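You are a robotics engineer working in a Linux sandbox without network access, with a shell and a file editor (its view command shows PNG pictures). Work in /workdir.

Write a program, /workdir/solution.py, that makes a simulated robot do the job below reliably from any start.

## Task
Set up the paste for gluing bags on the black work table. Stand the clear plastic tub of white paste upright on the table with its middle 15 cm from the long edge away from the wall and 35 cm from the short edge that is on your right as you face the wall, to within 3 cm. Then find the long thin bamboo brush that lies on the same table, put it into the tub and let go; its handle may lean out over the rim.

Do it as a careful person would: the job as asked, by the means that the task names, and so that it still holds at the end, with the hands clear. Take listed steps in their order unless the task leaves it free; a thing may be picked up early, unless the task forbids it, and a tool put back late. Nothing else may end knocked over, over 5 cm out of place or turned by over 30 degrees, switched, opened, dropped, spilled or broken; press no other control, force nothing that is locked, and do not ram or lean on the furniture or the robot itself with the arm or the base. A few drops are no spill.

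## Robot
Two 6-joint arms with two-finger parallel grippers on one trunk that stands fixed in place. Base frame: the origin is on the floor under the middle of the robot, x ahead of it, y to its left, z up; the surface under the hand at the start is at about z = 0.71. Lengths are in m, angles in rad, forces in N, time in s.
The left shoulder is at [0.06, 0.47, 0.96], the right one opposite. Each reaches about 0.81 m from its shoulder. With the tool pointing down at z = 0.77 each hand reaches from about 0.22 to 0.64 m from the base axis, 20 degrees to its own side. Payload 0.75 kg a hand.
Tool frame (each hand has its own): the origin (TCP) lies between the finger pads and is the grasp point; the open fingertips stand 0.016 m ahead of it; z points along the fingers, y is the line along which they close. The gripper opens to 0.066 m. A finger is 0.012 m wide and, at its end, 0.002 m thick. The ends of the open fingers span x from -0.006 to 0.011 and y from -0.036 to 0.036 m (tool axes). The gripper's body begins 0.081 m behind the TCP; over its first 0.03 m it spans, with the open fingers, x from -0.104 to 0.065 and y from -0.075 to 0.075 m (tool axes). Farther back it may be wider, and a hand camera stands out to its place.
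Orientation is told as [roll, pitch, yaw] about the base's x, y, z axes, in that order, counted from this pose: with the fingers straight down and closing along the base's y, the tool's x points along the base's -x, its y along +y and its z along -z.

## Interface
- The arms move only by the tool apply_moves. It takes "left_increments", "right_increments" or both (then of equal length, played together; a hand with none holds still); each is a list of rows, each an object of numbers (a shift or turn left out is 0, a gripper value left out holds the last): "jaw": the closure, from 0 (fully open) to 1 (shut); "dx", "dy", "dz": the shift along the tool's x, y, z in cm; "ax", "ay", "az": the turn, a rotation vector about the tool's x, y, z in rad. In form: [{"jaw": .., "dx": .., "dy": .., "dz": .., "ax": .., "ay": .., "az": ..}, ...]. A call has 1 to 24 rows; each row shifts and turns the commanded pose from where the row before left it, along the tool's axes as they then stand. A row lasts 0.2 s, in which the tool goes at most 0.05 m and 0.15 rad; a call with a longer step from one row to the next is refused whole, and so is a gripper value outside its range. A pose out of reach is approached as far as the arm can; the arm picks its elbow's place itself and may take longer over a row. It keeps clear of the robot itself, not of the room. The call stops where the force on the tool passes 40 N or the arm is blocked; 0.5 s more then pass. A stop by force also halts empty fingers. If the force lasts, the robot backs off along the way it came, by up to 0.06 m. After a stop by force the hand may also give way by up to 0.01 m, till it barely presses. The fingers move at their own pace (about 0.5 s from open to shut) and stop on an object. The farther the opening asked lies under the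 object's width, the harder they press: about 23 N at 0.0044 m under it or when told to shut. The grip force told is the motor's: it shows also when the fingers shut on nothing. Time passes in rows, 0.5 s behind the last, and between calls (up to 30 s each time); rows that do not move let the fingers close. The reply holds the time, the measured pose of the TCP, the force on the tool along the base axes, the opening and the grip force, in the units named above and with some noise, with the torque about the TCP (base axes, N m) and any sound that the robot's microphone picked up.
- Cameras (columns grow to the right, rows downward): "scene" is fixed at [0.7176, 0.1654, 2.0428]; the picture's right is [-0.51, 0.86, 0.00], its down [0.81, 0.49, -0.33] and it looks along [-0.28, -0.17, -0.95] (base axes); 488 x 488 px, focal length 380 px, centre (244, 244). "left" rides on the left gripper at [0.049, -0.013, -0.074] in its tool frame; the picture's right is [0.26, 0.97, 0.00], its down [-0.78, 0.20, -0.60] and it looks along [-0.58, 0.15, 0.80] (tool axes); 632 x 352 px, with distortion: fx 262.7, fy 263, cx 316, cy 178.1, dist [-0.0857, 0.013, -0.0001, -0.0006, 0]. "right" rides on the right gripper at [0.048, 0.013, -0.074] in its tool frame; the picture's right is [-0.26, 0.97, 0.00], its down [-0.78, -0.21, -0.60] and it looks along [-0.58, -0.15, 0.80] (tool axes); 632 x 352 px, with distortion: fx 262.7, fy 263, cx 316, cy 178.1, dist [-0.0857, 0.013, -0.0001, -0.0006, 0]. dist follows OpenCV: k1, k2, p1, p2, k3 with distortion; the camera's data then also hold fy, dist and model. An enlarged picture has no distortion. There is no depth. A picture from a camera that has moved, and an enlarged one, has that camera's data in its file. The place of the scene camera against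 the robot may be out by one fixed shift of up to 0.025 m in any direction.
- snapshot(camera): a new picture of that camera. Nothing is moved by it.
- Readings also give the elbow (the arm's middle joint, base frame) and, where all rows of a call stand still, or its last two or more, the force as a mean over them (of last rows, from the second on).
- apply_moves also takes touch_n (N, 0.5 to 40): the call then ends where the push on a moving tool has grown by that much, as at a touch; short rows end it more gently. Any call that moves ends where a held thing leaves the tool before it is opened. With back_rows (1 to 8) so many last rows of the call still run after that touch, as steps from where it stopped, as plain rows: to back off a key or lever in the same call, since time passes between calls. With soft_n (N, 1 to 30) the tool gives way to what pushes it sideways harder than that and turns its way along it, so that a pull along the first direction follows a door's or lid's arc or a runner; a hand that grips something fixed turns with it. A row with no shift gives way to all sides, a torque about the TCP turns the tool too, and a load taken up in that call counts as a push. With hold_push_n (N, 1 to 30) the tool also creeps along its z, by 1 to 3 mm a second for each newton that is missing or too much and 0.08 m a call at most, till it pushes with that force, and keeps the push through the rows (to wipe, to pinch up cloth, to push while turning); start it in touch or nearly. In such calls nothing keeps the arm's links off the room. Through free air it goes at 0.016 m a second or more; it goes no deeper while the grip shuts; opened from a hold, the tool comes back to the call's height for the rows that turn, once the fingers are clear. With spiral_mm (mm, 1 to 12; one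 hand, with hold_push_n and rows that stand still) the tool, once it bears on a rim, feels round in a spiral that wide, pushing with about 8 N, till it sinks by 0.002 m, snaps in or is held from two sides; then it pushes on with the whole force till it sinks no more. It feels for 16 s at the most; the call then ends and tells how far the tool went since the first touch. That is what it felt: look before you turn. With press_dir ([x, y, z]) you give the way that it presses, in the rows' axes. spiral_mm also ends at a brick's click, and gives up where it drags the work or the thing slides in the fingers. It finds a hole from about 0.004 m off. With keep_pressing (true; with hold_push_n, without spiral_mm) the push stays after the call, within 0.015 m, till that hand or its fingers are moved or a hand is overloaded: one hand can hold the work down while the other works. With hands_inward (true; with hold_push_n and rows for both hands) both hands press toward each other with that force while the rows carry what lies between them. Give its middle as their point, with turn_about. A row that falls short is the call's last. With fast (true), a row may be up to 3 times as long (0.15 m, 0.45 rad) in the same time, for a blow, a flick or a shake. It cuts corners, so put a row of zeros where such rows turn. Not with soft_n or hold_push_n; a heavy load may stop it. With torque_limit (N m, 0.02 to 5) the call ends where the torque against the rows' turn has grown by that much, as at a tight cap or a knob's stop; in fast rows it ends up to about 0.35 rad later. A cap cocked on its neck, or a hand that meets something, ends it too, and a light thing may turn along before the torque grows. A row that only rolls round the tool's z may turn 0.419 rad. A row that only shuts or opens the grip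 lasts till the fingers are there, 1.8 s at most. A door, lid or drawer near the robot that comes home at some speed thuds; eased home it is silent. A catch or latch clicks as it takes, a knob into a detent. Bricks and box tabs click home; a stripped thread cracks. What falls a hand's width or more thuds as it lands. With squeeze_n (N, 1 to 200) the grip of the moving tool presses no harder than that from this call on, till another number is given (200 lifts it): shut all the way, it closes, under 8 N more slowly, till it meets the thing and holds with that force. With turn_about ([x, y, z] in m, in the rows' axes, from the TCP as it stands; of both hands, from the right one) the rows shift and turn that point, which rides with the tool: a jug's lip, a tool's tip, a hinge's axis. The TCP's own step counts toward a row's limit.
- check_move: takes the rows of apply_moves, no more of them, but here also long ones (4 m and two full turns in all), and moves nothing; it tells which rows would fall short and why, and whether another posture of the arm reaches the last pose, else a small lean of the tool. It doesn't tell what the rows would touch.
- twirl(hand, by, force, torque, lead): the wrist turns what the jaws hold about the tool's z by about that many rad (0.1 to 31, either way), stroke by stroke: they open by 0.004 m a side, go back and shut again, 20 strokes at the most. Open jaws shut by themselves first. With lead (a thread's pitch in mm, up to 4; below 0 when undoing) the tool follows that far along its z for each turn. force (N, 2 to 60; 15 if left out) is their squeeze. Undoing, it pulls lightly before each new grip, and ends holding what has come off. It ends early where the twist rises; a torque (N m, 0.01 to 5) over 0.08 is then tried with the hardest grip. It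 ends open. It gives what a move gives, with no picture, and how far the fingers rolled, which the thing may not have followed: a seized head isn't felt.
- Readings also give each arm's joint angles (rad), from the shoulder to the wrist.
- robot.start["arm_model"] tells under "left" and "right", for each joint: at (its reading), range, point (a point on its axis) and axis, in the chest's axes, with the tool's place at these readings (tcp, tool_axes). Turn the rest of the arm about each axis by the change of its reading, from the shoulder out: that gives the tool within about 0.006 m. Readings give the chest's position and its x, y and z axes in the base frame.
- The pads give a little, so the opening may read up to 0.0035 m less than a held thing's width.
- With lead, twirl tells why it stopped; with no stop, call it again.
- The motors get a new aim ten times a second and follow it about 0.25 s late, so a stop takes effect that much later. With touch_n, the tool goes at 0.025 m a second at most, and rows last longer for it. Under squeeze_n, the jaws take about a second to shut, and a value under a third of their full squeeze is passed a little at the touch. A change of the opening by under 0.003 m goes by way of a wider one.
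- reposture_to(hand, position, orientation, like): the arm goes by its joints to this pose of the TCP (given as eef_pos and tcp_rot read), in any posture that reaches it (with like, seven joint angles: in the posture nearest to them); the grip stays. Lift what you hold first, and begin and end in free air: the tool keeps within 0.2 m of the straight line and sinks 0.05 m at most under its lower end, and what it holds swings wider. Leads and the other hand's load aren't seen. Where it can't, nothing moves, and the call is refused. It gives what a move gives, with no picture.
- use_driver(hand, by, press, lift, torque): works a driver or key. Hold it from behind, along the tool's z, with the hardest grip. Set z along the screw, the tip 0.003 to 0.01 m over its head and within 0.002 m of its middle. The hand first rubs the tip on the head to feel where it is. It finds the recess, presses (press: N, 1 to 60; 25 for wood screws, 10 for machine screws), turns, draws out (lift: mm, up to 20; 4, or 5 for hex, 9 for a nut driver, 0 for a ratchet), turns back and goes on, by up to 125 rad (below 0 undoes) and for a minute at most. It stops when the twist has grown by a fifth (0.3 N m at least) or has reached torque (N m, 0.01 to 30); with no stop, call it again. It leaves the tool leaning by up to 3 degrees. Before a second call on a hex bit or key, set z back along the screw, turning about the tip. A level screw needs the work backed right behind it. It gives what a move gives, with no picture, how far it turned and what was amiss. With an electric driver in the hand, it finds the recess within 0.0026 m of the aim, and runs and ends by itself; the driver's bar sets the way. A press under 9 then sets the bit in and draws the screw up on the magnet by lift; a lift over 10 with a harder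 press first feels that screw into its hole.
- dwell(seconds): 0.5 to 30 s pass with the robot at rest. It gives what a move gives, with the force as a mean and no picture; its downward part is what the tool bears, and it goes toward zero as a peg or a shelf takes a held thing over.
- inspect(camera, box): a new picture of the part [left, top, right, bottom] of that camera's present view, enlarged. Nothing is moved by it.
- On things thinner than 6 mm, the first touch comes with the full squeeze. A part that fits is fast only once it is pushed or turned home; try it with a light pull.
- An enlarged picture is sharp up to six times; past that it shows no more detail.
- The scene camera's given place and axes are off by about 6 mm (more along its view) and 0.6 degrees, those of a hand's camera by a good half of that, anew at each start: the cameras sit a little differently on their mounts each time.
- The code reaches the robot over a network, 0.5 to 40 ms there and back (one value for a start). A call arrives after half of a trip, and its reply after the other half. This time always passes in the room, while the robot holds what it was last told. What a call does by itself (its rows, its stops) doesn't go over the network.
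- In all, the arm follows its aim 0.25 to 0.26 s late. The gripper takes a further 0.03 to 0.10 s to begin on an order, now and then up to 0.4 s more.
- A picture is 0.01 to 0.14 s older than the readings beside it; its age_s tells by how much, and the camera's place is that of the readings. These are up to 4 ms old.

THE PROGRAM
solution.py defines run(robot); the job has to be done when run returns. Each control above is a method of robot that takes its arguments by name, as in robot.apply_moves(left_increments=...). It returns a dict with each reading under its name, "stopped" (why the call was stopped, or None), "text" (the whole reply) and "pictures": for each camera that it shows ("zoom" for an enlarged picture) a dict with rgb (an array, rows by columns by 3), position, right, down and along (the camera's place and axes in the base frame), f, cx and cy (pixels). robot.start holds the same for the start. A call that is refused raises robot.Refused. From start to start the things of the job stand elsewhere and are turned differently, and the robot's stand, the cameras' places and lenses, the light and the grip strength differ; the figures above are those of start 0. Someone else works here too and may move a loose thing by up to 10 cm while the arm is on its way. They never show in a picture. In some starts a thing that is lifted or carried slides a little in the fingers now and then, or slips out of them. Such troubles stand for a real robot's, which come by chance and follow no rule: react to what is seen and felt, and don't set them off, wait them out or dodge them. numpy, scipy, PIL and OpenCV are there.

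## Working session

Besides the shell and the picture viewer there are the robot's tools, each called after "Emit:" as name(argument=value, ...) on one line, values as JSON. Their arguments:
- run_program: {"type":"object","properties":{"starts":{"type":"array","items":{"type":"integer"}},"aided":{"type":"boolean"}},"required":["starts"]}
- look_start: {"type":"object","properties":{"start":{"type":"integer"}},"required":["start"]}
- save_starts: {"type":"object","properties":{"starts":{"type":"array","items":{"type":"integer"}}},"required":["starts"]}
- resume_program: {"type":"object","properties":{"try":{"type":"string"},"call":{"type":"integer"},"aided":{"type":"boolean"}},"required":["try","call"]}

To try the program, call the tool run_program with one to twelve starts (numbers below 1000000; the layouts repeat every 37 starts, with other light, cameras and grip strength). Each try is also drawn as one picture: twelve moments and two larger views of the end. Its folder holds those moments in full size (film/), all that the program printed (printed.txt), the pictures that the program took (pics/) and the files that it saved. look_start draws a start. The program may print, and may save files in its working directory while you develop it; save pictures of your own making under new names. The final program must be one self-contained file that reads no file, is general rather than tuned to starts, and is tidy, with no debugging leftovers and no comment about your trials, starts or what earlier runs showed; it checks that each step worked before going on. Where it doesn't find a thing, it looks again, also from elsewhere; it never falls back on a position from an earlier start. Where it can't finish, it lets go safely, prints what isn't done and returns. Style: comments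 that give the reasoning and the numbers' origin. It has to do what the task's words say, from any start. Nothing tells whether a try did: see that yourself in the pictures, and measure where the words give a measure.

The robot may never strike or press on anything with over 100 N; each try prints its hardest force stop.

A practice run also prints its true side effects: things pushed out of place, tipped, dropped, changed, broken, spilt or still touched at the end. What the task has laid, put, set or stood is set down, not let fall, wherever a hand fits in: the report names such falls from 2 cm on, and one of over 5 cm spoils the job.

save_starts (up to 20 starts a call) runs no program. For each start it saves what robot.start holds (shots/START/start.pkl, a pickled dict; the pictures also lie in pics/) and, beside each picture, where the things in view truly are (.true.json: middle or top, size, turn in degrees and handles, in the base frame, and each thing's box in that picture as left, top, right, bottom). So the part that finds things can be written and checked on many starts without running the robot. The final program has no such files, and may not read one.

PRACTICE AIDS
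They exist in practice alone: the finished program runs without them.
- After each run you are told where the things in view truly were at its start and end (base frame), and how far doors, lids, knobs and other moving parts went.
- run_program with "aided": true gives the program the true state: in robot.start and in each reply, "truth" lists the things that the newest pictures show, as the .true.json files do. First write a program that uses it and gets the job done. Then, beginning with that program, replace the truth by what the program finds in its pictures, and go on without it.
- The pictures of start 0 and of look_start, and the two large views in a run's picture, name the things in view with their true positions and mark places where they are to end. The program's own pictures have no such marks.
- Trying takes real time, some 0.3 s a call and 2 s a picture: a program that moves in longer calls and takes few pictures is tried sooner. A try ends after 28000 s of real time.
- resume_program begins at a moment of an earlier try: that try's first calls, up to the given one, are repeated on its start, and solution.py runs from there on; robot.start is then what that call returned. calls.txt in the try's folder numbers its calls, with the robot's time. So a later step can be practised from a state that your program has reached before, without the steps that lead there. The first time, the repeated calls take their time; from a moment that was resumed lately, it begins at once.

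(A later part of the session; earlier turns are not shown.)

```bash
cd /workdir && ls . src dev runs && cat src/10_head.py src/20_table.py
```

```text
.:
dev
pics
runs
shots
solution.py
src
start0

dev:
build.sh
common.py
e1.py
e2.py
geo.py
lib0.py
m1.png
m2.png
mont.py
ortho.py
q.py
show.py
spy.py
t_brush.py
t_table.py
t_tub.py
t_tubh.py
tab.py
tables.pkl

runs:
003_start0
004_start0
005_start0
005_start2

src:
10_head.py
20_table.py
30_tub.py
40_brush.py
50_arm.py
60_job.py
import cv2
import numpy as np
from scipy.optimize import least_squares
from scipy.spatial.transform import Rotation

# ---- The job (from the task's words), in metres ----
GOAL_FROM_FRONT = 0.15      # the tub's middle from the long edge away from the wall
GOAL_FROM_RIGHT = 0.35      # ... and from the short edge on the right
GOAL_TOLERANCE = 0.03

# ---- The things, measured in enlarged pictures, in metres ----
TABLE_Z = 0.71
TABLE_HALF = np.array([0.60, 0.37])
RIM_HALF = np.array([0.106, 0.0735])     # the bright bead round the tub's top
RIM_HEIGHT = 0.070
PASTE_HALF = np.array([0.073, 0.049])    # the paste covers the tub's floor
PASTE_HEIGHT = 0.007
WOOD_LENGTH = 0.220                      # the bamboo part of the brush
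HEAD_LENGTH = 0.040                      # ferrule and bristles
BRUSH_RADIUS = 0.0057
BRUSH_HALF = (WOOD_LENGTH + HEAD_LENGTH) / 2
NECK = BRUSH_HALF - HEAD_LENGTH          # from the brush's middle to where the bamboo ends

UP = np.array([0.0, 0.0, 1.0])


# --------------------------------------------------------------------------
# Geometry
# --------------------------------------------------------------------------

def unit(v):
    return np.asarray(v, float) / np.linalg.norm(v)


def heading(yaw):
    """The level unit vector at this yaw."""
    return np.array([np.cos(yaw), np.sin(yaw), 0.0])


def turn(rotvec):
    return Rotation.from_rotvec(rotvec).as_matrix()


def wrap(angle, period=2 * np.pi):
    return (angle + period / 2) % period - period / 2


def outline(half, count):
    """Evenly spaced points and outward normals of a box with rounded corners.

    A superellipse of exponent 6.5 matches both the tub's rim and its floor.
    """
    t = np.linspace(0, 2 * np.pi, 2001)
    ray = np.c_[np.cos(t), np.sin(t)]
    dense = ray * half / (np.abs(ray) ** 6.5).sum(1, keepdims=True) ** (1 / 6.5)
    arc = np.r_[0, np.cumsum(np.linalg.norm(np.diff(dense, axis=0), axis=1))]
    at = np.linspace(0, arc[-1], count, endpoint=False)
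    points = np.c_[np.interp(at, arc, dense[:, 0]), np.interp(at, arc, dense[:, 1])]
    normals = np.sign(points) * np.abs(points / half) ** 5.5 / half
    return points, normals / np.linalg.norm(normals, axis=1, keepdims=True)


class Frame:
    """A thing's middle and axes: along its length, across it (level, unless given) and the normal."""

    def __init__(self, middle, along, across=None):
        self.middle = np.array(middle, float)
        self.along = unit(along)
        self.across = unit(np.cross(UP, along) if across is None else across)
        self.normal = np.cross(self.along, self.across)
        self.axes = np.c_[self.along, self.across, self.normal]
        self.yaw = np.arctan2(self.along[1], self.along[0])
        self.slope = np.arcsin(self.along[2])

    @staticmethod
    def level(x, y, yaw, z=TABLE_Z):
        return Frame((x, y, z), heading(yaw))

    def point(self, along, across=0.0, height=0.0):
        along, across, height = (np.asarray(v, float)[..., None] for v in (along, across, height))
        return self.middle + along * self.along + across * self.across + height * self.normal

    def local(self, points):
        return (np.asarray(points) - self.middle) @ self.axes

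    def shifted(self, by):
        return Frame(self.middle + by, self.along, self.across)

    def turned(self, angle):
        rotation = turn(angle * self.normal)
        return Frame(self.middle, rotation @ self.along, rotation @ self.across)

    def towards(self, direction):
        """This frame or its half turn, whichever points more that way."""
        return self if self.along @ direction >= 0 else self.turned(np.pi)

    def carried(self, source, target):
        """The frame that lies to `target` as this one does to `source`."""
        rotation = target.axes @ source.axes.T
        return Frame(target.point(*source.local(self.middle)), rotation @ self.along, rotation @ self.across)


class View:
    """One picture with its camera: projects base-frame points and samples the picture there."""

    def __init__(self, picture):
        self.rgb = np.asarray(picture["rgb"], np.float32)
        self.position = np.array(picture["position"], float)
        self.axes = np.array([picture["right"], picture["down"], picture["along"]], float)
        self.f = np.array([picture["f"], picture.get("fy", picture["f"])], float)
        self.centre = np.array([picture["cx"], picture["cy"]], float)
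        self.radial = np.array(picture.get("dist", (0.0, 0.0))[:2], float)
        self.size = np.array(self.rgb.shape[1::-1])
        self.free = np.ones(self.rgb.shape[:2], np.float32)     # 0 where a finger is in the way
        # Logarithms make contrasts independent of the light; the offset tames the grain in black.
        self.light = np.log(self.rgb.mean(2) + 10)
        self.warmth = np.log(self.rgb[..., 0] + 20) - np.log(self.rgb[..., 2] + 20)

    def moved(self, shift=(0, 0, 0), rotvec=(0, 0, 0), about=(0, 0, 0)):
        """The same picture with its camera's pose corrected."""
        other = object.__new__(View)
        other.__dict__.update(self.__dict__)
        rotation = turn(rotvec)
        other.position = about + rotation @ (self.position - about) + shift
        other.axes = self.axes @ rotation.T
        return other

    def project(self, points):
        local = (np.asarray(points) - self.position) @ self.axes.T
        # Points behind or far beside the camera land outside the picture, not on a folded lens model.
        flat = np.clip(local[..., :2] / np.maximum(local[..., 2:], 1e-3), -3, 3)
        r2 = (flat ** 2).sum(-1, keepdims=True)
        return self.centre + self.f * flat * (1 + self.radial[0] * r2 + self.radial[1] * r2 ** 2)

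    def ray(self, pixels):
        seen = (np.asarray(pixels, float) - self.centre) / self.f
        flat = seen
        for _ in range(12):
            r2 = (flat ** 2).sum(-1, keepdims=True)
            flat = seen / (1 + self.radial[0] * r2 + self.radial[1] * r2 ** 2)
        return flat @ self.axes[:2] + self.axes[2]

    def meet(self, pixels, plane):
        """Where these pixels' rays meet the plane of a frame."""
        ray = self.ray(pixels)
        return self.position + ray * ((plane.middle - self.position) @ plane.normal / (ray @ plane.normal))[..., None]

    def sample(self, layer, points):
        """A layer's values at a 2-D array of points, and where they are really seen."""
        pixels = (self.project(points) - 0.5).astype(np.float32)
        values = cv2.remap(layer, pixels, None, cv2.INTER_LINEAR, borderMode=cv2.BORDER_REPLICATE)
        return values, cv2.remap(self.free, pixels, None, cv2.INTER_LINEAR) > 0.99

    def hide_fingers(self, tcp, tool, opening):
        """Marks the fingers as not free: two wedges that enclose them as the hand cameras show them."""
        sections = ((0.019, (-0.008, 0.010), 0.005), (-0.030, (-0.020, 0.020), 0.045),
                    (-0.070, (-0.040, 0.015), 0.070))       # tool z, span in x, thickness
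        for side in (-1, 1):
            corners = [(x, side * (opening / 2 + y), z)
                       for z, span, thickness in sections for x in span for y in (-0.001, thickness)]
            pixels = self.project(tcp + np.array(corners) @ tool.T)
            cv2.fillConvexPoly(self.free, cv2.convexHull(pixels.astype(np.int32)), 0)

    def flatten(self, layer, frame, half, cell):
        """A layer as it lies in a frame's plane (rows along, columns across), with `seen` and the points."""
        along, across = (cell * np.arange(-round(h / cell), round(h / cell) + 1) for h in half)
        points = frame.point(along[:, None], across[None, :])
        return (*self.sample(layer, points), points)


def slid(image, rows, columns):
    """image[r + rows, c + columns] at [r, c], with zeros from outside."""
    return cv2.warpAffine(image, np.float32([[1, 0, -columns], [0, 1, -rows]]), image.shape[::-1])


def peak_offset(profile, index):
    """The sub-sample place of each row's peak, by a parabola through three samples."""
    rows = np.arange(len(profile))
    index = np.clip(index, 1, profile.shape[1] - 2)
    before, at, after = (profile[rows, index + k] for k in (-1, 0, 1))
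    return index + np.clip(0.5 * (before - after) / np.minimum(before - 2 * at + after, -1e-6), -1, 1)


# --------------------------------------------------------------------------
# Finding the table
# --------------------------------------------------------------------------

def search_table(view):
    """The table-sized box whose outline best parts dark inside from light outside."""
    cell = 0.008
    half = TABLE_HALF / cell
    best_score, best = 0.0, None
    for yaw in np.radians(np.arange(0, 180, 1.5)):
        # The arms reach 0.8 m, so 1.3 m round a point ahead of the robot takes in any usable table.
        light, seen, points = view.flatten(view.light, Frame.level(0.5, 0, yaw), (1.3, 1.3), cell)
        seen = seen.astype(np.float32)
        score = np.zeros_like(light)
        for axis in (0, 1):
            step = np.eye(2)[axis]
            rise = slid(light, *(2 * step)) - slid(light, *(-2 * step))
            rise *= slid(seen, *(2 * step)) * slid(seen, *(-2 * step))
            run = int(2 * half[1 - axis]) | 1
            for side in (-1, 1):
                # Clipped, so that a long faint edge counts for more than a short glaring one.
                edge = cv2.boxFilter(np.clip(side * rise, -0.15, 0.6), -1, (1, run) if axis else (run, 1),
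                                     normalize=False, borderType=cv2.BORDER_CONSTANT)
                score += slid(edge, *(side * half[axis] * step))
        index = np.unravel_index(np.argmax(score), score.shape)
        if score[index] > best_score:
            best_score, best = score[index], Frame.level(*points[index][:2], yaw)
    return best


def find_table(view):
    """The table's frame and the error of the scene camera's height, or None.

    The frame's `across` points to the wall, so that `along` points to the right of someone who
    faces it. The robot can't stand in the wall: the long edge nearer to it is the open one.
    """
    table = search_table(view)
    if table is None:
        return None
    if table.across @ table.middle < 0:
        table = table.turned(np.pi)
    half = TABLE_HALF
    spots, normals = [], []
    for axis in (0, 1):
        for side in (-1, 1):
            for run in np.arange(0.08 - half[1 - axis], half[1 - axis] - 0.08, 0.008):  # not the round corners
                spots.append(side * half[axis] * np.eye(2)[axis] + run * np.eye(2)[1 - axis])
                normals.append(side * np.eye(2)[axis])
    spots, normals = np.array(spots), np.array(normals)
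    state = np.r_[table.middle[:2], table.yaw, 0.0]
    for reach in (0.03, 0.015, 0.012):
        table, camera = Frame.level(*state[:3]), view.moved(shift=state[3] * UP)
        steps = np.arange(-reach, reach + 1e-6, 0.001)
        probes = spots[:, None] + normals[:, None] * steps[:, None]
        grey, seen = camera.sample(view.rgb.mean(2), table.point(probes[..., 0], probes[..., 1]))
        rise = cv2.GaussianBlur(np.gradient(grey, axis=1), (9, 1), 1.5)
        at = steps[0] + 0.001 * peak_offset(rise, rise.argmax(1))
        good = seen.all(1) & (grey[:, -3:].mean(1) > 1.6 * grey[:, :3].mean(1))
        if good.sum() < 20:
            return None
        pixels = camera.project(table.point(*(spots + normals * at[:, None]).T))[good]

        def misfit(s):
            top = Frame.level(*s[:3])
            found = top.local(view.moved(shift=s[3] * UP).meet(pixels, top))[:, :2]
            # In units of 1.5 mm; the last term says that the camera's height is good to 25 mm.
            return np.r_[((found - spots[good]) * normals[good]).sum(1) / 0.0015, s[3] / 0.025]

        fit = least_squares(misfit, state, loss="cauchy", x_scale=0.01)
        state = fit.x
    agreeing = normals[good][np.abs(fit.fun[:-1]) < 2.5]
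    # The goal is measured from the front and the right edge: 12 cm of each must really be seen.
    if (agreeing[:, 1] < 0).sum() < 15 or (agreeing[:, 0] > 0).sum() < 15:
        return None
    return Frame.level(*state[:3]), state[3]
```

```bash
cd /workdir && cat src/30_tub.py src/40_brush.py
```

```text
# --------------------------------------------------------------------------
# Finding the tub
# --------------------------------------------------------------------------

def whiteness(view, area, half):
    """The picture scaled from 0 (the bare table) to 1 (paste and paper), as found within an area."""
    light, seen, _ = view.flatten(view.light, area, half, 0.004)
    black, white = np.percentile(light[seen], (20, 95)) if seen.any() else (0.0, 1.0)
    return np.clip((view.light - black) / max(white - black, 0.5), 0, 1).astype(np.float32)


def search_paste(view, area, half, turns):
    """Rough frames of paste-sized white patches with dark round them, best first.

    Their middles lie within `half` of the area's, and their yaw is its yaw plus one of `turns`.
    """
    cell = 0.004
    layer = whiteness(view, area, np.add(half, 0.05)) - 0.5
    size = np.hypot(*half) + PASTE_HALF[0] + 0.02
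    cells = PASTE_HALF / cell
    rows, columns = (int(1.8 * c) | 1 for c in cells)
    found = []
    for angle in turns:
        frame = area.turned(angle)
        white, seen, points = view.flatten(layer, frame.shifted(PASTE_HEIGHT * UP), (size, size), cell)
        white *= seen       # what is hidden speaks neither for nor against
        sides = []
        for sign in (-1, 1):        # strips 14 mm outside the patch: past the smears, inside the rim
            sides.append(slid(cv2.blur(white, (columns, 3)), sign * (cells[0] + 3.5), 0))
            sides.append(slid(cv2.blur(white, (3, rows)), 0, sign * (cells[1] + 3.5)))
        score = cv2.blur(white, (columns, rows)) - 0.7 * np.mean(sides, 0) - 0.3 * np.max(sides, 0)
        score[(np.abs(area.local(points)[..., :2]) > half).any(-1)] = 0
        for _ in range(2):
            index = np.unravel_index(np.argmax(score), score.shape)
            found.append((score[index], frame.shifted(points[index] - frame.middle - PASTE_HEIGHT * UP)))
            score[np.linalg.norm(points - points[index], axis=-1) < 0.08] = 0
    distinct = []
    for score, frame in sorted(found, key=lambda f: -f[0]):
        if score > 0.25 and all(np.linalg.norm(frame.middle - d.middle) > 0.05 for d in distinct):
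            distinct.append(frame)
    return distinct[:3]


class TubSighting:
    """The tub's frame as fitted to a picture by the bead of its rim and the edge of its paste.

    With `tcp`, the picture is a hand camera's, which truly is tilted by some degrees and some
    millimetres higher or lower than read. That is solved for too: `tilt` is the hand's error,
    `view` the corrected camera, and `tub` lies to the read TCP as it does to the true one.
    """

    RIM, RIM_NORMALS = outline(RIM_HALF, 120)
    EDGE, EDGE_NORMALS = outline(PASTE_HALF + 0.002, 60)       # smears widen the paste by 2 mm
    IS_RIM = np.arange(180) < 120
    SPOTS = np.c_[np.r_[RIM, EDGE], np.where(IS_RIM, RIM_HEIGHT, PASTE_HEIGHT)]
    NORMALS = np.r_[RIM_NORMALS, EDGE_NORMALS]
    STEP = 0.0005
    REACH = 0.03

    def __init__(self, view, rough, tcp=None):
        self.given, self.pivot = view, np.zeros(3) if tcp is None else tcp
        # How far x, y, yaw, height and the two tilts may be from the rough frame (one sigma).
        self.spread = np.r_[0.02, 0.02, 0.15, (1e-5,) * 3 if tcp is None else (0.007, 0.06, 0.06)]
        self.first = np.r_[rough.middle[:2], rough.yaw, TABLE_Z, 0.0, 0.0]
        state = self.first
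        for blurs in ((0.004, 0.003, 0.002), (0.002, 0.0015, 0.001), (0.001, 0.0005)):
            state = self.improve(state, blurs)
        self.view, self.tub = self.unpack(state)
        self.tilt = np.r_[state[4:], 0.0]
        response, visible, _, _ = self.probe(state)
        middle = response.shape[1] // 2
        fits = response[:, middle - 3:middle + 4].max(1) > 0.5
        self.count = (fits & self.IS_RIM).sum()
        self.share = self.count / max((visible & self.IS_RIM).sum(), 30)

    def unpack(self, state):
        return self.given.moved(rotvec=(state[4], state[5], 0), about=self.pivot), Frame.level(*state[:4])

    def probe(self, state):
        """Looks sideways from each outline point: how much each spot there is like bead or edge (0 to 1)."""
        view, tub = self.unpack(state)
        points = tub.point(*self.SPOTS.T)
        outward = self.NORMALS @ np.array([tub.along, tub.across])
        tangent = np.cross(UP, outward)
        sideways = np.cross(tangent, points - view.position)
        sideways *= np.sign((sideways * outward).sum(1, keepdims=True))
        sideways /= np.linalg.norm(sideways, axis=1, keepdims=True)
        flank = 7       # the bead is 2 mm thick: 3.5 mm to its side is background
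        count = int(self.REACH / self.STEP) + flank
        probes = points[:, None] + sideways[:, None] * self.STEP * np.arange(-count, count + 1)[:, None]
        # Averaging 2 mm along the outline lowers the grain and blurs what only crosses it.
        samples = [view.sample(view.light, probes + d * tangent[:, None]) for d in (-0.002, 0, 0.002)]
        light, seen = cv2.GaussianBlur(np.mean([s[0] for s in samples], 0), (5, 1), 1.0), samples[1][1]
        inner, centre, outer = light[:, :-2 * flank], light[:, flank:-flank], light[:, 2 * flank:]
        # The bead is about a third brighter than the table, the paste three times as bright.
        response = np.where(self.IS_RIM[:, None], (centre - np.maximum(inner, outer)) / 0.12, (inner - outer) / 0.7)
        clear = seen[:, :-2 * flank] & seen[:, flank:-flank] & seen[:, 2 * flank:]
        return np.clip(response, 0, 1) * clear, clear[:, clear.shape[1] // 2], points, sideways

    def improve(self, state, blurs):
        """A random search, ever narrower, for the state that lays most outline points on their like.

        Smears and glints are stronger than the bead, so the best spot of each probe can't be trusted.
        """
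        response, visible, points, sideways = self.probe(state)
        view = self.unpack(state)[0]
        slopes = []
        for k in range(6):
            camera, tub = self.unpack(state + 0.01 * self.spread * np.eye(6)[k])
            # The moved outline as the unmoved camera would have to see it.
            seen = (tub.point(*self.SPOTS.T) - camera.position) @ camera.axes.T @ view.axes + view.position
            slopes.append(((seen - points) * sideways).sum(1) / 0.01)
        slopes = np.array(slopes)[:, visible] / self.STEP
        response = response[visible]
        if len(response) < 12:
            return state
        weights = np.where(self.IS_RIM, 1.0, 0.7)[visible]
        random = np.random.default_rng(0)
        prior = (self.first - state) / self.spread
        # Start from states that keep the outline within about twice the first blur.
        stiffness = slopes @ slopes.T / len(response) / (2 * blurs[0] / self.STEP) ** 2
        mean, covariance = np.zeros(6), np.linalg.inv(np.eye(6) + 2 * stiffness)
        for blur in np.repeat(blurs, 3):
            width = int(2 * blur / self.STEP) | 1
            soft = cv2.blur(cv2.dilate(response.astype(np.float32), np.ones((1, width // 2 | 1))), (width, 1))
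            soft[:, [0, -1]] = 0
            trials = random.multivariate_normal(mean, covariance, 1500)
            index = np.clip(np.rint(trials @ slopes).astype(int) + soft.shape[1] // 2, 0, soft.shape[1] - 1)
            score = soft[np.arange(len(soft)), index] @ weights - 0.8 * ((trials - prior) ** 2).sum(1)
            best = trials[np.argsort(score)[-60:]]
            mean, covariance = best.mean(0), 0.8 * np.cov(best.T) + 0.3 * covariance
        return state + mean * self.spread


def sight_tub(view, rough_frames, tcp=None):
    """The best of the fits from these rough frames, or None if none shows half of the visible rim."""
    sightings = [TubSighting(view, rough, tcp) for rough in rough_frames]
    return max((s for s in sightings if s.share > 0.5), key=lambda s: s.count, default=None)


# --------------------------------------------------------------------------
# Finding the brush
# --------------------------------------------------------------------------

WOOD_CONTRAST = 0.15    # bamboo is warmer than table, paper and floor by about 0.5; grain is 0.05


def wood_contrast(warmth, cell):
    """How much warmer a strip along the rows' direction is than both of its sides.

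    Being thin tells the bamboo from the yellow card, whatever the colour of the light.
    """
    strip = cv2.blur(warmth, (int(0.006 / cell) | 1, 3))
    gap = round(0.013 / cell)
    return strip - np.maximum(np.roll(strip, gap, 1), np.roll(strip, -gap, 1))


def search_wood(view, area, half, turns, cell=0.003):
    """The most bamboo-like line with its middle within `half` of the area's, or None.

    The result has the area's height and slope, and its yaw plus one of `turns`.
    """
    size = np.hypot(*half) + WOOD_LENGTH / 2
    run = int(WOOD_LENGTH / cell) | 1
    best_score, best = 0.07, None      # at least 7 cm of full contrast: more than the bag's slit
    for yaw in turns:
        frame = area.shifted(yaw=yaw)
        warmth, seen, points = view.top_view(view.warmth, frame, (size, size), cell)
        seen = cv2.erode(seen.astype(np.uint8), np.ones((3, 9), np.uint8))
        wood = np.clip(wood_contrast(warmth, cell) / (2 * WOOD_CONTRAST), 0, 1) * seen
        score = cell * cv2.boxFilter(wood, -1, (1, run), normalize=False, borderType=cv2.BORDER_CONSTANT)
        score[(np.abs(area.local(points)) > half).any(-1)] = 0
        index = np.unravel_index(np.argmax(score), score.shape)
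        if score[index] > best_score:
            best_score, best = score[index], frame.shifted(points[index] - frame.middle)
    return best


def trace_wood(view, line):
    """Follows the bamboo along a rough line. Gives its two ends and whether each is a true one.

    An end is not a true one where the bamboo leaves the picture or goes behind a finger.
    The ends lie in the line's plane, in the line's direction; None if there's too little bamboo.
    """
    cell = 0.001
    for half_width in (0.030, 0.020, 0.020):
        warmth, seen, points = view.top_view(view.warmth, line, (0.26, half_width), cell)
        edge = 14                                # columns that have no neighbour on one side
        contrast = wood_contrast(warmth, cell)[:, edge:-edge]
        seen = seen[:, edge:-edge].all(1)
        level = np.median(np.sort(contrast.max(1) * seen)[-70:])
        if level < WOOD_CONTRAST:
            return None
        wood = seen & (contrast.max(1) > 0.5 * level)
        # Bridge glints and paste specks, then keep the longest stretch.
        wood = cv2.morphologyEx(wood[:, None].astype(np.uint8), cv2.MORPH_CLOSE, np.ones((7, 1), np.uint8))
        count, labels = cv2.connectedComponents(wood)
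        if count < 2:
            return None
        rows = np.flatnonzero(labels[:, 0] == 1 + np.argmax(np.bincount(labels[:, 0])[1:]))
        if len(rows) < 50:
            return None
        weight = np.maximum(contrast[rows] - 0.3 * level, 1e-6)
        offsets = (np.arange(contrast.shape[1]) - contrast.shape[1] // 2) * cell
        along = (rows - len(warmth) // 2) * cell
        centre = np.polyval(np.polyfit(along, weight @ offsets / weight.sum(1), 1), along[[0, -1]])
        ends = line.point(along[[0, -1]], centre)
        line = Place.through(ends.mean(0), ends[1] - ends[0])
    true_ends = [bool(seen[max(rows[0] - 8, 0)]), bool(seen[min(rows[-1] + 8, len(seen) - 1)])]
    return ends, true_ends


def head_evidence(view, ends):
    """For each end of the bamboo, how strongly something thin goes on beyond it."""
    evidence = []
    for end, other in (ends, ends[::-1]):
        beyond = Place.through(end, end - other)
        points = beyond.point(np.arange(0.005, HEAD_LENGTH - 0.008, 0.001)[:, None],
                              np.arange(-0.014, 0.0141, 0.001)[None, :])
        colour = np.log(view.sample(view.rgb, points)[0] + 10)
        middle = colour[:, 11:18]
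        differs = [np.abs(middle - side.mean(1, keepdims=True)).mean((1, 2))
                   for side in (colour[:, :5], colour[:, -5:])]
        evidence.append(np.minimum(*differs).mean())    # an edge behind it differs on one side only
    return evidence
```

```bash
cd /workdir && cat src/50_arm.py src/60_job.py
```

```text
# --------------------------------------------------------------------------
# The arms
# --------------------------------------------------------------------------

TOOL_DOWN = np.diag([-1.0, 1.0, -1.0])   # the tool's axes (columns) at roll, pitch and yaw 0
FULL_OPENING = 0.066
FINGERTIP = 0.016          # ahead of the TCP
WRIST_BEHIND_TCP = 0.200   # from the arm model
WRIST_REACH = 0.595        # upper arm and forearm make 0.606; the rest is kept for corrections
TWIST_LIMIT = 2.88         # the last joint turns 3.05 either way; likewise


class Trouble(Exception):
    """A step did not work out, and the table has to be looked at anew."""


class Pose:
    """A place of the TCP and the tool's axes as columns."""

    def __init__(self, point, axes):
        self.point, self.axes = np.array(point, float), axes

    @staticmethod
    def facing(point, yaw, lean=(0, 0, 0)):
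        """Fingers down and the hand's camera looking along `yaw`, then leant by a rotation vector."""
        return Pose(point, turn(lean) @ turn(yaw * UP) @ TOOL_DOWN)

    def shifted(self, by):
        return Pose(self.point + by, self.axes)

    def backed(self, distance):
        return self.shifted(-distance * self.axes[:, 2])

    @property
    def wrist(self):
        return self.backed(WRIST_BEHIND_TCP).point

    def lean_and_yaw(self):
        axis = np.cross(-UP, self.axes[:, 2])
        lean = axis / np.sinc(np.arccos(np.clip(-self.axes[2, 2], -1, 1)) / np.pi)
        level = turn(-lean) @ self.axes @ TOOL_DOWN
        return lean, np.arctan2(level[1, 0], level[0, 0])


class Arm:
    """Moves one arm to poses in the base frame.

    The rows of a call go on from the last commanded pose, which the soft joints trail by up to
    a centimetre. So that pose is kept here as `aim`, and `settle` takes out what is left.
    """

    def __init__(self, robot, side, readings):
        self.robot, self.side, self.readings = robot, side, readings
        self.shoulder = np.add(robot.start["chest position"], robot.start["arm_model"][side]["point"][1])
        self.aim = self.pose

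    @property
    def pose(self):
        axes = Rotation.from_euler("xyz", self.readings[self.side + "_tcp_rot"]).as_matrix() @ TOOL_DOWN
        return Pose(self.readings[self.side + "_eef_pos"], axes)

    @property
    def opening(self):
        return self.readings[self.side + "_opening"]

    def stretch(self, pose):
        return np.linalg.norm(pose.wrist - self.shoulder)

    def azimuth(self, pose):
        x, y, _ = pose.wrist - self.shoulder
        return np.arctan2(y, x)

    def twist(self, pose):
        """About what the last joint reads in this pose."""
        return wrap(pose.lean_and_yaw()[1] - self.azimuth(pose))

    def rows(self, start, poses, step, turn_step):
        """Rows along straight lines. The hand turns the way round that the last joint allows."""
        rows = []
        for end in poses:
            first, last = (np.r_[p.point, p.lean_and_yaw()[0], self.azimuth(p) + self.twist(p)]
                           for p in (start, end))
            change = last - first
            angle = np.linalg.norm(change[3:6]) + abs(change[6])
            count = int(max(np.linalg.norm(change[:3]) / step, angle / turn_step)) + 1
            for state in np.linspace(first, last, count + 1)[1:]:
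                pose = Pose.facing(state[:3], state[6], state[3:6])
                shift = 100 * start.axes.T @ (pose.point - start.point)
                spin = Rotation.from_matrix(start.axes.T @ pose.axes).as_rotvec()
                rows.append(dict(zip(("dx", "dy", "dz", "ax", "ay", "az"), np.r_[shift, spin].tolist())))
                start = pose
        return rows

    def can_follow(self, *poses):
        if any(self.stretch(p) > WRIST_REACH or abs(self.twist(p)) > TWIST_LIMIT for p in poses):
            return False
        reply = self.robot.check_move(**{self.side + "_increments": self.rows(self.aim, poses, 1.0, 1.2)})
        return "would fall short" not in reply["text"]

    def play(self, rows, **options):
        """Runs rows. Gives the reason if the robot stopped them."""
        for first in range(0, len(rows), 24):
            reply = self.robot.apply_moves(**{self.side + "_increments": rows[first:first + 24]}, **options)
            self.readings.update(reply)
            if reply["stopped"]:
                self.aim = self.pose
                return reply["stopped"]
        return None

    def move(self, *poses, step=0.04, opening=None):
        rows = self.rows(self.aim, poses, step, min(3.5 * step, 0.14))
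        if opening is not None:
            rows[0]["jaw"] = 1 - opening / FULL_OPENING
        self.aim = poses[-1]
        stopped = self.play(rows)
        # The joints' give explains 1 to 2 cm; more means that the arm was kept from its way.
        if stopped or np.linalg.norm(self.pose.point - poses[-1].point) > 0.035:
            self.aim = self.pose
            raise Trouble(f"the {self.side} arm stopped: {stopped or 'short of its aim'}")

    def settle(self, pose, tolerance=0.003):
        """Adds what is missing to the aim until the readings say that the tool is there."""
        for _ in range(3):
            missing = pose.point - self.pose.point
            if np.linalg.norm(missing) < tolerance:
                return
            self.move(Pose(self.aim.point + 0.9 * missing, pose.axes @ self.pose.axes.T @ self.aim.axes))

    def grip(self, opening):
        stopped = self.play([{"jaw": 1 - opening / FULL_OPENING}])
        if stopped:
            raise Trouble(f"the {self.side} hand stopped: {stopped}")

    def touch_down(self, rows):
        """Creeps along the fingers for so many rows, until they rest on something with 2 N."""
        stopped = self.play([{"dz": 0.0}] * rows, hold_push_n=2)
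        self.aim = self.pose
        if stopped:
            raise Trouble(f"the {self.side} arm stopped: {stopped}")

    def look(self):
        view = View(self.robot.snapshot(camera=self.side)["pictures"][self.side])
        view.hide_fingers(self.pose.point, self.pose.axes, self.opening)
        return view

    def park(self):
        """Over the robot's own bench: clear of the room, and out of the scene camera's way."""
        home = Pose.facing((0.12, 0.22 * np.sign(self.shoulder[1]), 1.02), 0.0)
        if np.linalg.norm(self.pose.point - home.point) < 0.03:
            return
        # Straight up first, till the fingers are higher than anything on the table.
        rise = max(TABLE_Z + 0.2 - self.aim.point[2], 0.0)
        self.move(self.aim.shifted(rise * UP), home)


class Job:
    def __init__(self, robot):
        self.robot = robot
        readings = dict(robot.start)
        self.arms = [Arm(robot, side, readings) for side in ("left", "right")]
        self.table = None
        self.offset = np.zeros(3)

    def scene(self):
        view = View(self.robot.snapshot(camera="scene")["pictures"]["scene"])
        if self.table is None:
            self.table, self.camera_rise = find_table(view)
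        return view.moved(shift=self.camera_rise * UP)

    def close_up(self, view, point, radius):
        middle = view.project(point)
        half = max(radius * view.f[0] / np.linalg.norm(point - view.position), 20)
        corner = np.clip(middle - half, 0, view.size - 2 * half)
        box = [int(v) for v in np.r_[corner, corner + 2 * half]]
        return View(self.robot.inspect(camera="scene", box=box)["pictures"]["zoom"]).moved(shift=self.camera_rise * UP)

    def survey(self):
        for arm in self.arms:
            arm.park()
        view = self.scene()
        tub = search_paste(view, self.table)[0]
        tub, _, share = TUB.fit(self.close_up(view, tub.point(0, 0, 0.035), 0.17), tub, (0.02, 0.012, 0.006, 0.004))
        line = search_wood(view, self.table.shifted(UP * BRUSH_RADIUS), (0.62, 0.39), np.radians(np.arange(0, 180, 4)), 0.004)
        zoom = self.close_up(view, line.middle, 0.19)
        ends, _ = trace_wood(zoom, line)
        evidence = head_evidence(zoom, ends)
        if evidence[0] > evidence[1]:
            ends = ends[::-1]
        brush = Place.through(ends[0] + unit(ends[1] - ends[0]) * BRUSH_HALF, ends[1] - ends[0])
        print('survey tub', tub.middle, np.degrees(tub.yaw), share, 'brush', brush.middle, np.degrees(brush.yaw), np.linalg.norm(ends[1] - ends[0]), evidence)
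        return tub, brush

    def see_tub(self, arm, guess):
        view = arm.look()
        best = None
        for d in ((0, 0), (0.025, 0), (-0.025, 0), (0, 0.025), (0, -0.025)):
            r = TUB.fit(view, guess.shifted((*d, 0)), (0.03, 0.02, 0.012, 0.006, 0.004), arm.pose.point)
            if best is None or r[2] > best[2]:
                best = r
        print('see_tub', (best[0].middle - guess.middle) * 1000, np.degrees(best[0].yaw - guess.yaw), np.degrees(best[1]), best[2])
        if best[2] < 0.4:
            raise Trouble('tub not seen')
        return best[0]

    def move_tub(self, tub, goal):
        arm = self.arms[0]
        if tub.along[1] < 0:
            tub = tub.shifted(yaw=np.pi)
        goal = Place(*goal.middle[:2], tub.yaw + wrap(goal.yaw - tub.yaw, np.pi))

        def grasp(t):
            return Pose.facing(t.point(0.094, 0, 0.056), t.yaw - np.pi / 2, np.radians(27) * t.across)

        guess = tub.shifted(self.offset)
        g = grasp(guess)
        look = Pose(guess.point(0, 0, 0.035) - g.axes @ (-0.09, 0, 0.18), g.axes)
        print('can', arm.can_follow(look, g.backed(0.05), g, grasp(goal)))
        arm.move(look, opening=FULL_OPENING)
        seen = self.see_tub(arm, guess)
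        arm.move(grasp(seen).backed(0.05))
        seen = self.see_tub(arm, seen)
        self.offset = (seen.middle - tub.middle) * (1, 1, 0)
        arm.move(grasp(seen), step=0.015)
        arm.settle(grasp(seen))
        arm.grip(0)
        arm.look()
        end = grasp(goal.shifted(seen.middle - tub.middle, seen.yaw - tub.yaw))
        arm.move(grasp(seen).shifted(0.025 * UP), step=0.01)
        arm.look()
        arm.move(end.shifted(0.025 * UP), step=0.02)
        arm.look()
        arm.move(end, step=0.008)
        arm.settle(end)
        arm.grip(0.05)
        arm.move(end.backed(0.07), step=0.02)

    def see_brush(self, arm, guess):
        view = arm.look()
        line = search_wood(view, guess, (0.06, 0.06), np.radians(np.arange(-15, 16, 3)))
        found = line and trace_wood(view, line)
        if not found:
            raise Trouble('brush not seen')
        ends, true = found
        along = unit(ends[1] - ends[0])
        brush = Place.through(ends[1] - NECK * along, along)
        print('see_brush', guess.local(brush.middle) * 1000, np.degrees(wrap(brush.yaw - guess.yaw)), true, np.linalg.norm(ends[1] - ends[0]))
        return brush

    def put_brush(self, brush, tub):
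        arm = self.arms[1]

        def grasp(b):
            p = Pose.facing(b.middle + (FINGERTIP - BRUSH_RADIUS) * UP, b.yaw)
            t = arm.twist(p)
            return Pose.facing(p.point, b.yaw + np.clip(t, -TWIST_LIMIT, TWIST_LIMIT) - t)

        guess = brush.shifted(self.offset)
        arm.move(grasp(guess).shifted(0.11 * UP), opening=FULL_OPENING)
        seen = self.see_brush(arm, guess)
        arm.move(grasp(seen).shifted(0.04 * UP), opening=0.04)
        seen = self.see_brush(arm, seen)
        g = grasp(seen)
        arm.move(g.shifted(0.012 * UP), step=0.012)
        arm.settle(g.shifted(0.012 * UP))
        arm.touch_down(10)
        arm.grip(0.02)
        arm.touch_down(4)
        arm.grip(0)
        arm.look()
        arm.move(arm.aim.shifted(0.04 * UP), step=0.012)
        arm.look()
        tub = tub.shifted(self.offset)
        options = []
        for t in (tub, tub.shifted(yaw=np.pi)):
            p = Pose.facing(t.middle, t.yaw)
            options.append((abs(arm.twist(p) - arm.twist(g)), t))
        tub = min(options, key=lambda o: o[0])[1]

        def laid(t):
            tip, rest = t.point(0.055, 0, PASTE_HEIGHT + BRUSH_RADIUS), t.point(-0.102, 0, RIM_HEIGHT + BRUSH_RADIUS + 0.004)
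            b = Place.through(tip - BRUSH_HALF * unit(tip - rest), tip - rest)
            return Pose.facing(b.middle, b.yaw, -b.slope * b.across).backed(FINGERTIP - BRUSH_RADIUS)

        hover = laid(tub).shifted(0.10 * UP)
        arm.move(arm.aim.shifted(0.09 * UP), hover, step=0.025)
        self.robot.snapshot(camera='scene')
        try:
            tub = self.see_tub(arm, tub)
        except Trouble:
            pass
        arm.move(laid(tub).shifted(0.03 * UP), step=0.015)
        arm.look()
        arm.move(laid(tub), step=0.008)
        arm.settle(laid(tub))
        arm.look()
        arm.grip(0.03)
        arm.move(arm.aim.backed(0.08), step=0.015)


def run(robot):
    job = Job(robot)
    try:
        tub, brush = job.survey()
        table = job.table
        goal = Place(*table.point(TABLE_LENGTH / 2 - GOAL_FROM_RIGHT, GOAL_FROM_FRONT - TABLE_DEPTH / 2)[:2], table.yaw)
        job.move_tub(tub, goal)
        tub, brush = job.survey()
        print('tub off', goal.local(tub.middle) * 1000)
        job.put_brush(brush, tub)
        tub, brush = job.survey()
        print('tub off', goal.local(tub.middle) * 1000)
    except Trouble as t:
        print('TROUBLE', t)
```

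```bash
cd /workdir && cat dev/build.sh dev/spy.py dev/common.py dev/show.py dev/t_tubh.py dev/t_table.py dev/t_brush.py
```

```text
#!/bin/bash
cd /workdir
if [ "$1" = spy ]; then cat src/*.py dev/spy.py $2 > solution.py; else cat src/*.py > solution.py; fi
python3 -c "import ast;ast.parse(open('solution.py').read())" && wc -l solution.py


# ---- development only: logs every call beside the truth ----
import pickle as _pickle, traceback as _tb
np.set_printoptions(precision=4, suppress=True, linewidth=200)
_run = run
class _Spy:
    def __init__(s, robot):
        s._r, s.start, s.Refused, s.log = robot, robot.start, robot.Refused, []
        s.note('start', {}, robot.start)
    def note(s, name, kw, r):
        s.log.append((name, kw, dict(r)))
        t = {x['name']: x for x in r.get('truth', []) or []}
        out = f"#{len(s.log)-1} {name[:5]}"
        if name == 'apply_moves':
            h = 'left' if 'left_increments' in kw else 'right'
            out += f" t={r['clock']} {h[0]} {r[h+'_eef_pos']} o={r[h+'_opening']} F={r[h+'_ft_force']}"
            if 'hold_push_n' in kw: out += ' push'
            if r['stopped']: out += f" STOP {r['stopped']}"
            extra = [k for k in r if not k.startswith(('left', 'right', 'chest')) and k not in ('clock', 'text', 'truth', 'pictures', 'stopped')]
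            for k in extra: out += f" [{k}: {r[k]}]"
        elif name == 'check_move': out += ' ' + r['text'][:150]
        elif name == 'snapshot': out += ' ' + kw['camera']
        for k, n in (('clear paste tub', 'T'), ('bamboo paste brush', 'B')):
            if k in t:
                v = f" | {n} {t[k]['centre']} y{t[k]['yaw']:.0f} t{t[k]['tilt']} z{t[k]['foot_top_z'][0]}"
                if s.__dict__.get(n) != v: out += v
                s.__dict__[n] = v
        print(out)
    def __getattr__(s, name):
        f = getattr(s._r, name)
        def call(**kw):
            r = f(**kw); s.note(name, kw, r); return r
        return call
def run(robot):
    spy = _Spy(robot)
    import builtins, sys, io
    buf = io.StringIO(); old = sys.stdout; sys.stdout = buf
    try:
        _run(spy)
    except Exception:
        print(_tb.format_exc()); buf.write('CRASH\n')
    finally:
        sys.stdout = old
        open('trace.txt', 'w').write(buf.getvalue())
        _pickle.dump(spy.log, open('log.pkl', 'wb'))
        print('\n'.join(l[:110] for l in buf.getvalue().splitlines()[-1:]))
import sys,time,glob,pickle,json,os; sys.path.insert(0,'dev')
from ortho import truth,start
from lib0 import rot_of,thing
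for _f in sorted(glob.glob('src/*.py')): exec(compile(open(_f).read(),_f,'exec'))
np.set_printoptions(precision=4,suppress=True,linewidth=200)
def tplace(t): return Frame.level(t['centre'][0],t['centre'][1],np.radians(t['yaw']))
def draw_tub(im,view,tub,col):
    for u,v in view.project(tub.point(*TubSighting.SPOTS.T)):
        if abs(u)<2000 and abs(v)<2000: cv2.circle(im,(int(u*16-8),int(v*16-8)),12,col,-1,cv2.LINE_AA,4)
def sheet(ims,out,cols,scale=1):
    ims=[cv2.resize(i,None,fx=scale,fy=scale,interpolation=cv2.INTER_AREA) for i in ims]
    h=max(i.shape[0] for i in ims);w=max(i.shape[1] for i in ims)
    M=np.zeros(((len(ims)+cols-1)//cols*h,cols*w,3),np.uint8)
    for k,i in enumerate(ims): M[k//cols*h:k//cols*h+i.shape[0],k%cols*w:k%cols*w+i.shape[1]]=i
    cv2.imwrite(out,M[...,::-1])
def label(im,s): cv2.putText(im,s,(4,18),0,0.6,(255,0,0),2)
exec(open('dev/common.py').read())
# usage: cols scale run:call,call ...
ims=[]
for a in sys.argv[3:]:
    d,cs=a.split(':'); L=pickle.load(open(glob.glob(f'runs/{d}/log.pkl')[0],'rb'))
    for c in cs.split(','):
        im=list(L[int(c)][2]['pictures'].values())[0]['rgb'].copy()
        if im.shape[0]>400: im=cv2.resize(im,(440,440),interpolation=cv2.INTER_AREA) if any(i.shape[0]<400 for i in ims) else im
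        label(im,f'{d} #{c}'); ims.append(im)
sheet(ims,'dev/m1.png',int(sys.argv[1]),float(sys.argv[2]))
exec(open('dev/common.py').read())
cases=[]
for i in range(40):
    s=start(i);cases.append((f's{i}',s['pictures']['left'],s,'left',tplace(truth(i)['clear paste tub'])))
for d,cs in (('005_start0',(8,10,42)),('005_start2',(8,10,44))):
    L=pickle.load(open(f'runs/{d}/log.pkl','rb'))
    for c in cs:
        h=L[c][1]['camera'];last=[l[2] for l in L[:c] if 'left_opening' in l[2]][-1]
        cases.append((f'{d}#{c}',L[c][2]['pictures'][h],last,h,tplace(thing(L[c][2],'clear paste tub'))))
ims=[];rng=np.random.default_rng(1)
for n,p,s,h,t in cases:
    v=View(p);tcp=np.array(s[h+'_eef_pos']);v.hide_fingers(tcp,rot_of(s[h+'_tcp_rot']),s[h+'_opening'])
    t0=time.time()
    g=t.shifted(np.r_[rng.normal(0,0.025,2),0])
    R=search_paste(v,g,(0.12,0.12),np.radians(np.arange(-30,31,7.5)))
    S=[TubSighting(v,r,tcp) for r in R]
    if not S: print(n,'none');continue
    b=max(S,key=lambda s:s.count)
    print(n,len(R),S.index(b),((b.tub.middle-t.middle)*1000).round(0),np.degrees(b.tub.yaw-t.yaw).round(1),np.degrees(b.tilt[:2]).round(1),b.count,[round(s.share,2).item() for s in S],round(time.time()-t0,1))
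    if b.share<0.7 or '#' in n:
        im=p['rgb'].copy();draw_tub(im,v,R[S.index(b)],(255,0,0));draw_tub(im,b.view,b.tub,(0,255,0));label(im,n);ims.append(im)
sheet(ims[-15:],'dev/m1.png',3,0.9)
import sys,time; sys.path.insert(0,'dev')
from ortho import truth,start
exec(open('src/10_head.py').read()+open('src/20_table.py').read())
for i in range(40):
    s=start(i);T=truth(i);tb=T['black work table']
    v=View(s['pictures']['scene']);t=time.time()
    r=find_table(v)
    if r is None: print(i,None);continue
    P,dz=r
    print(i,((P.middle-tb['top'])*1000).round(0)[:2],round(np.degrees(P.yaw)%360-360-tb['yaw'],2),round(dz*1000),round(time.time()-t,2))
exec(open('dev/common.py').read())
C=pickle.load(open('dev/tables.pkl','rb'))
for i in range(40):
    s=start(i);T=truth(i);tb=T['black work table']
    m,yaw,dz=C[i];P=Place(*m[:2],yaw)
    v=View(s['pictures']['scene']).moved(shift=dz*UP)
    t=time.time()
    l=search_wood(v,P.shifted(UP*BRUSH_RADIUS),(0.62,0.39),np.radians(np.arange(0,180,4)),0.004)
    t=time.time()-t
    if l is None: print(i,None);continue
    r=trace_wood(v,l)
    if r is None: print(i,'notrace');continue
    ends,te=r; ev=head_evidence(v,ends)
    if ev[0]>ev[1]: ends=ends[::-1]
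    b=Place.through(ends[0]+unit(ends[1]-ends[0])*BRUSH_HALF,ends[1]-ends[0])
    TP=Place(*tb['top'][:2],np.radians(tb['yaw'])); br=T['bamboo paste brush']
    e=P.local(b.middle)-TP.local(br['centre'])
    print(i,(e*1000).round(0),round(np.degrees(wrap(b.yaw-P.yaw-np.radians(br['yaw']-tb['yaw']))),1),'len',round(np.linalg.norm(ends[1]-ends[0])*1000),te,np.round(sorted(ev),2),round(t,1))
```

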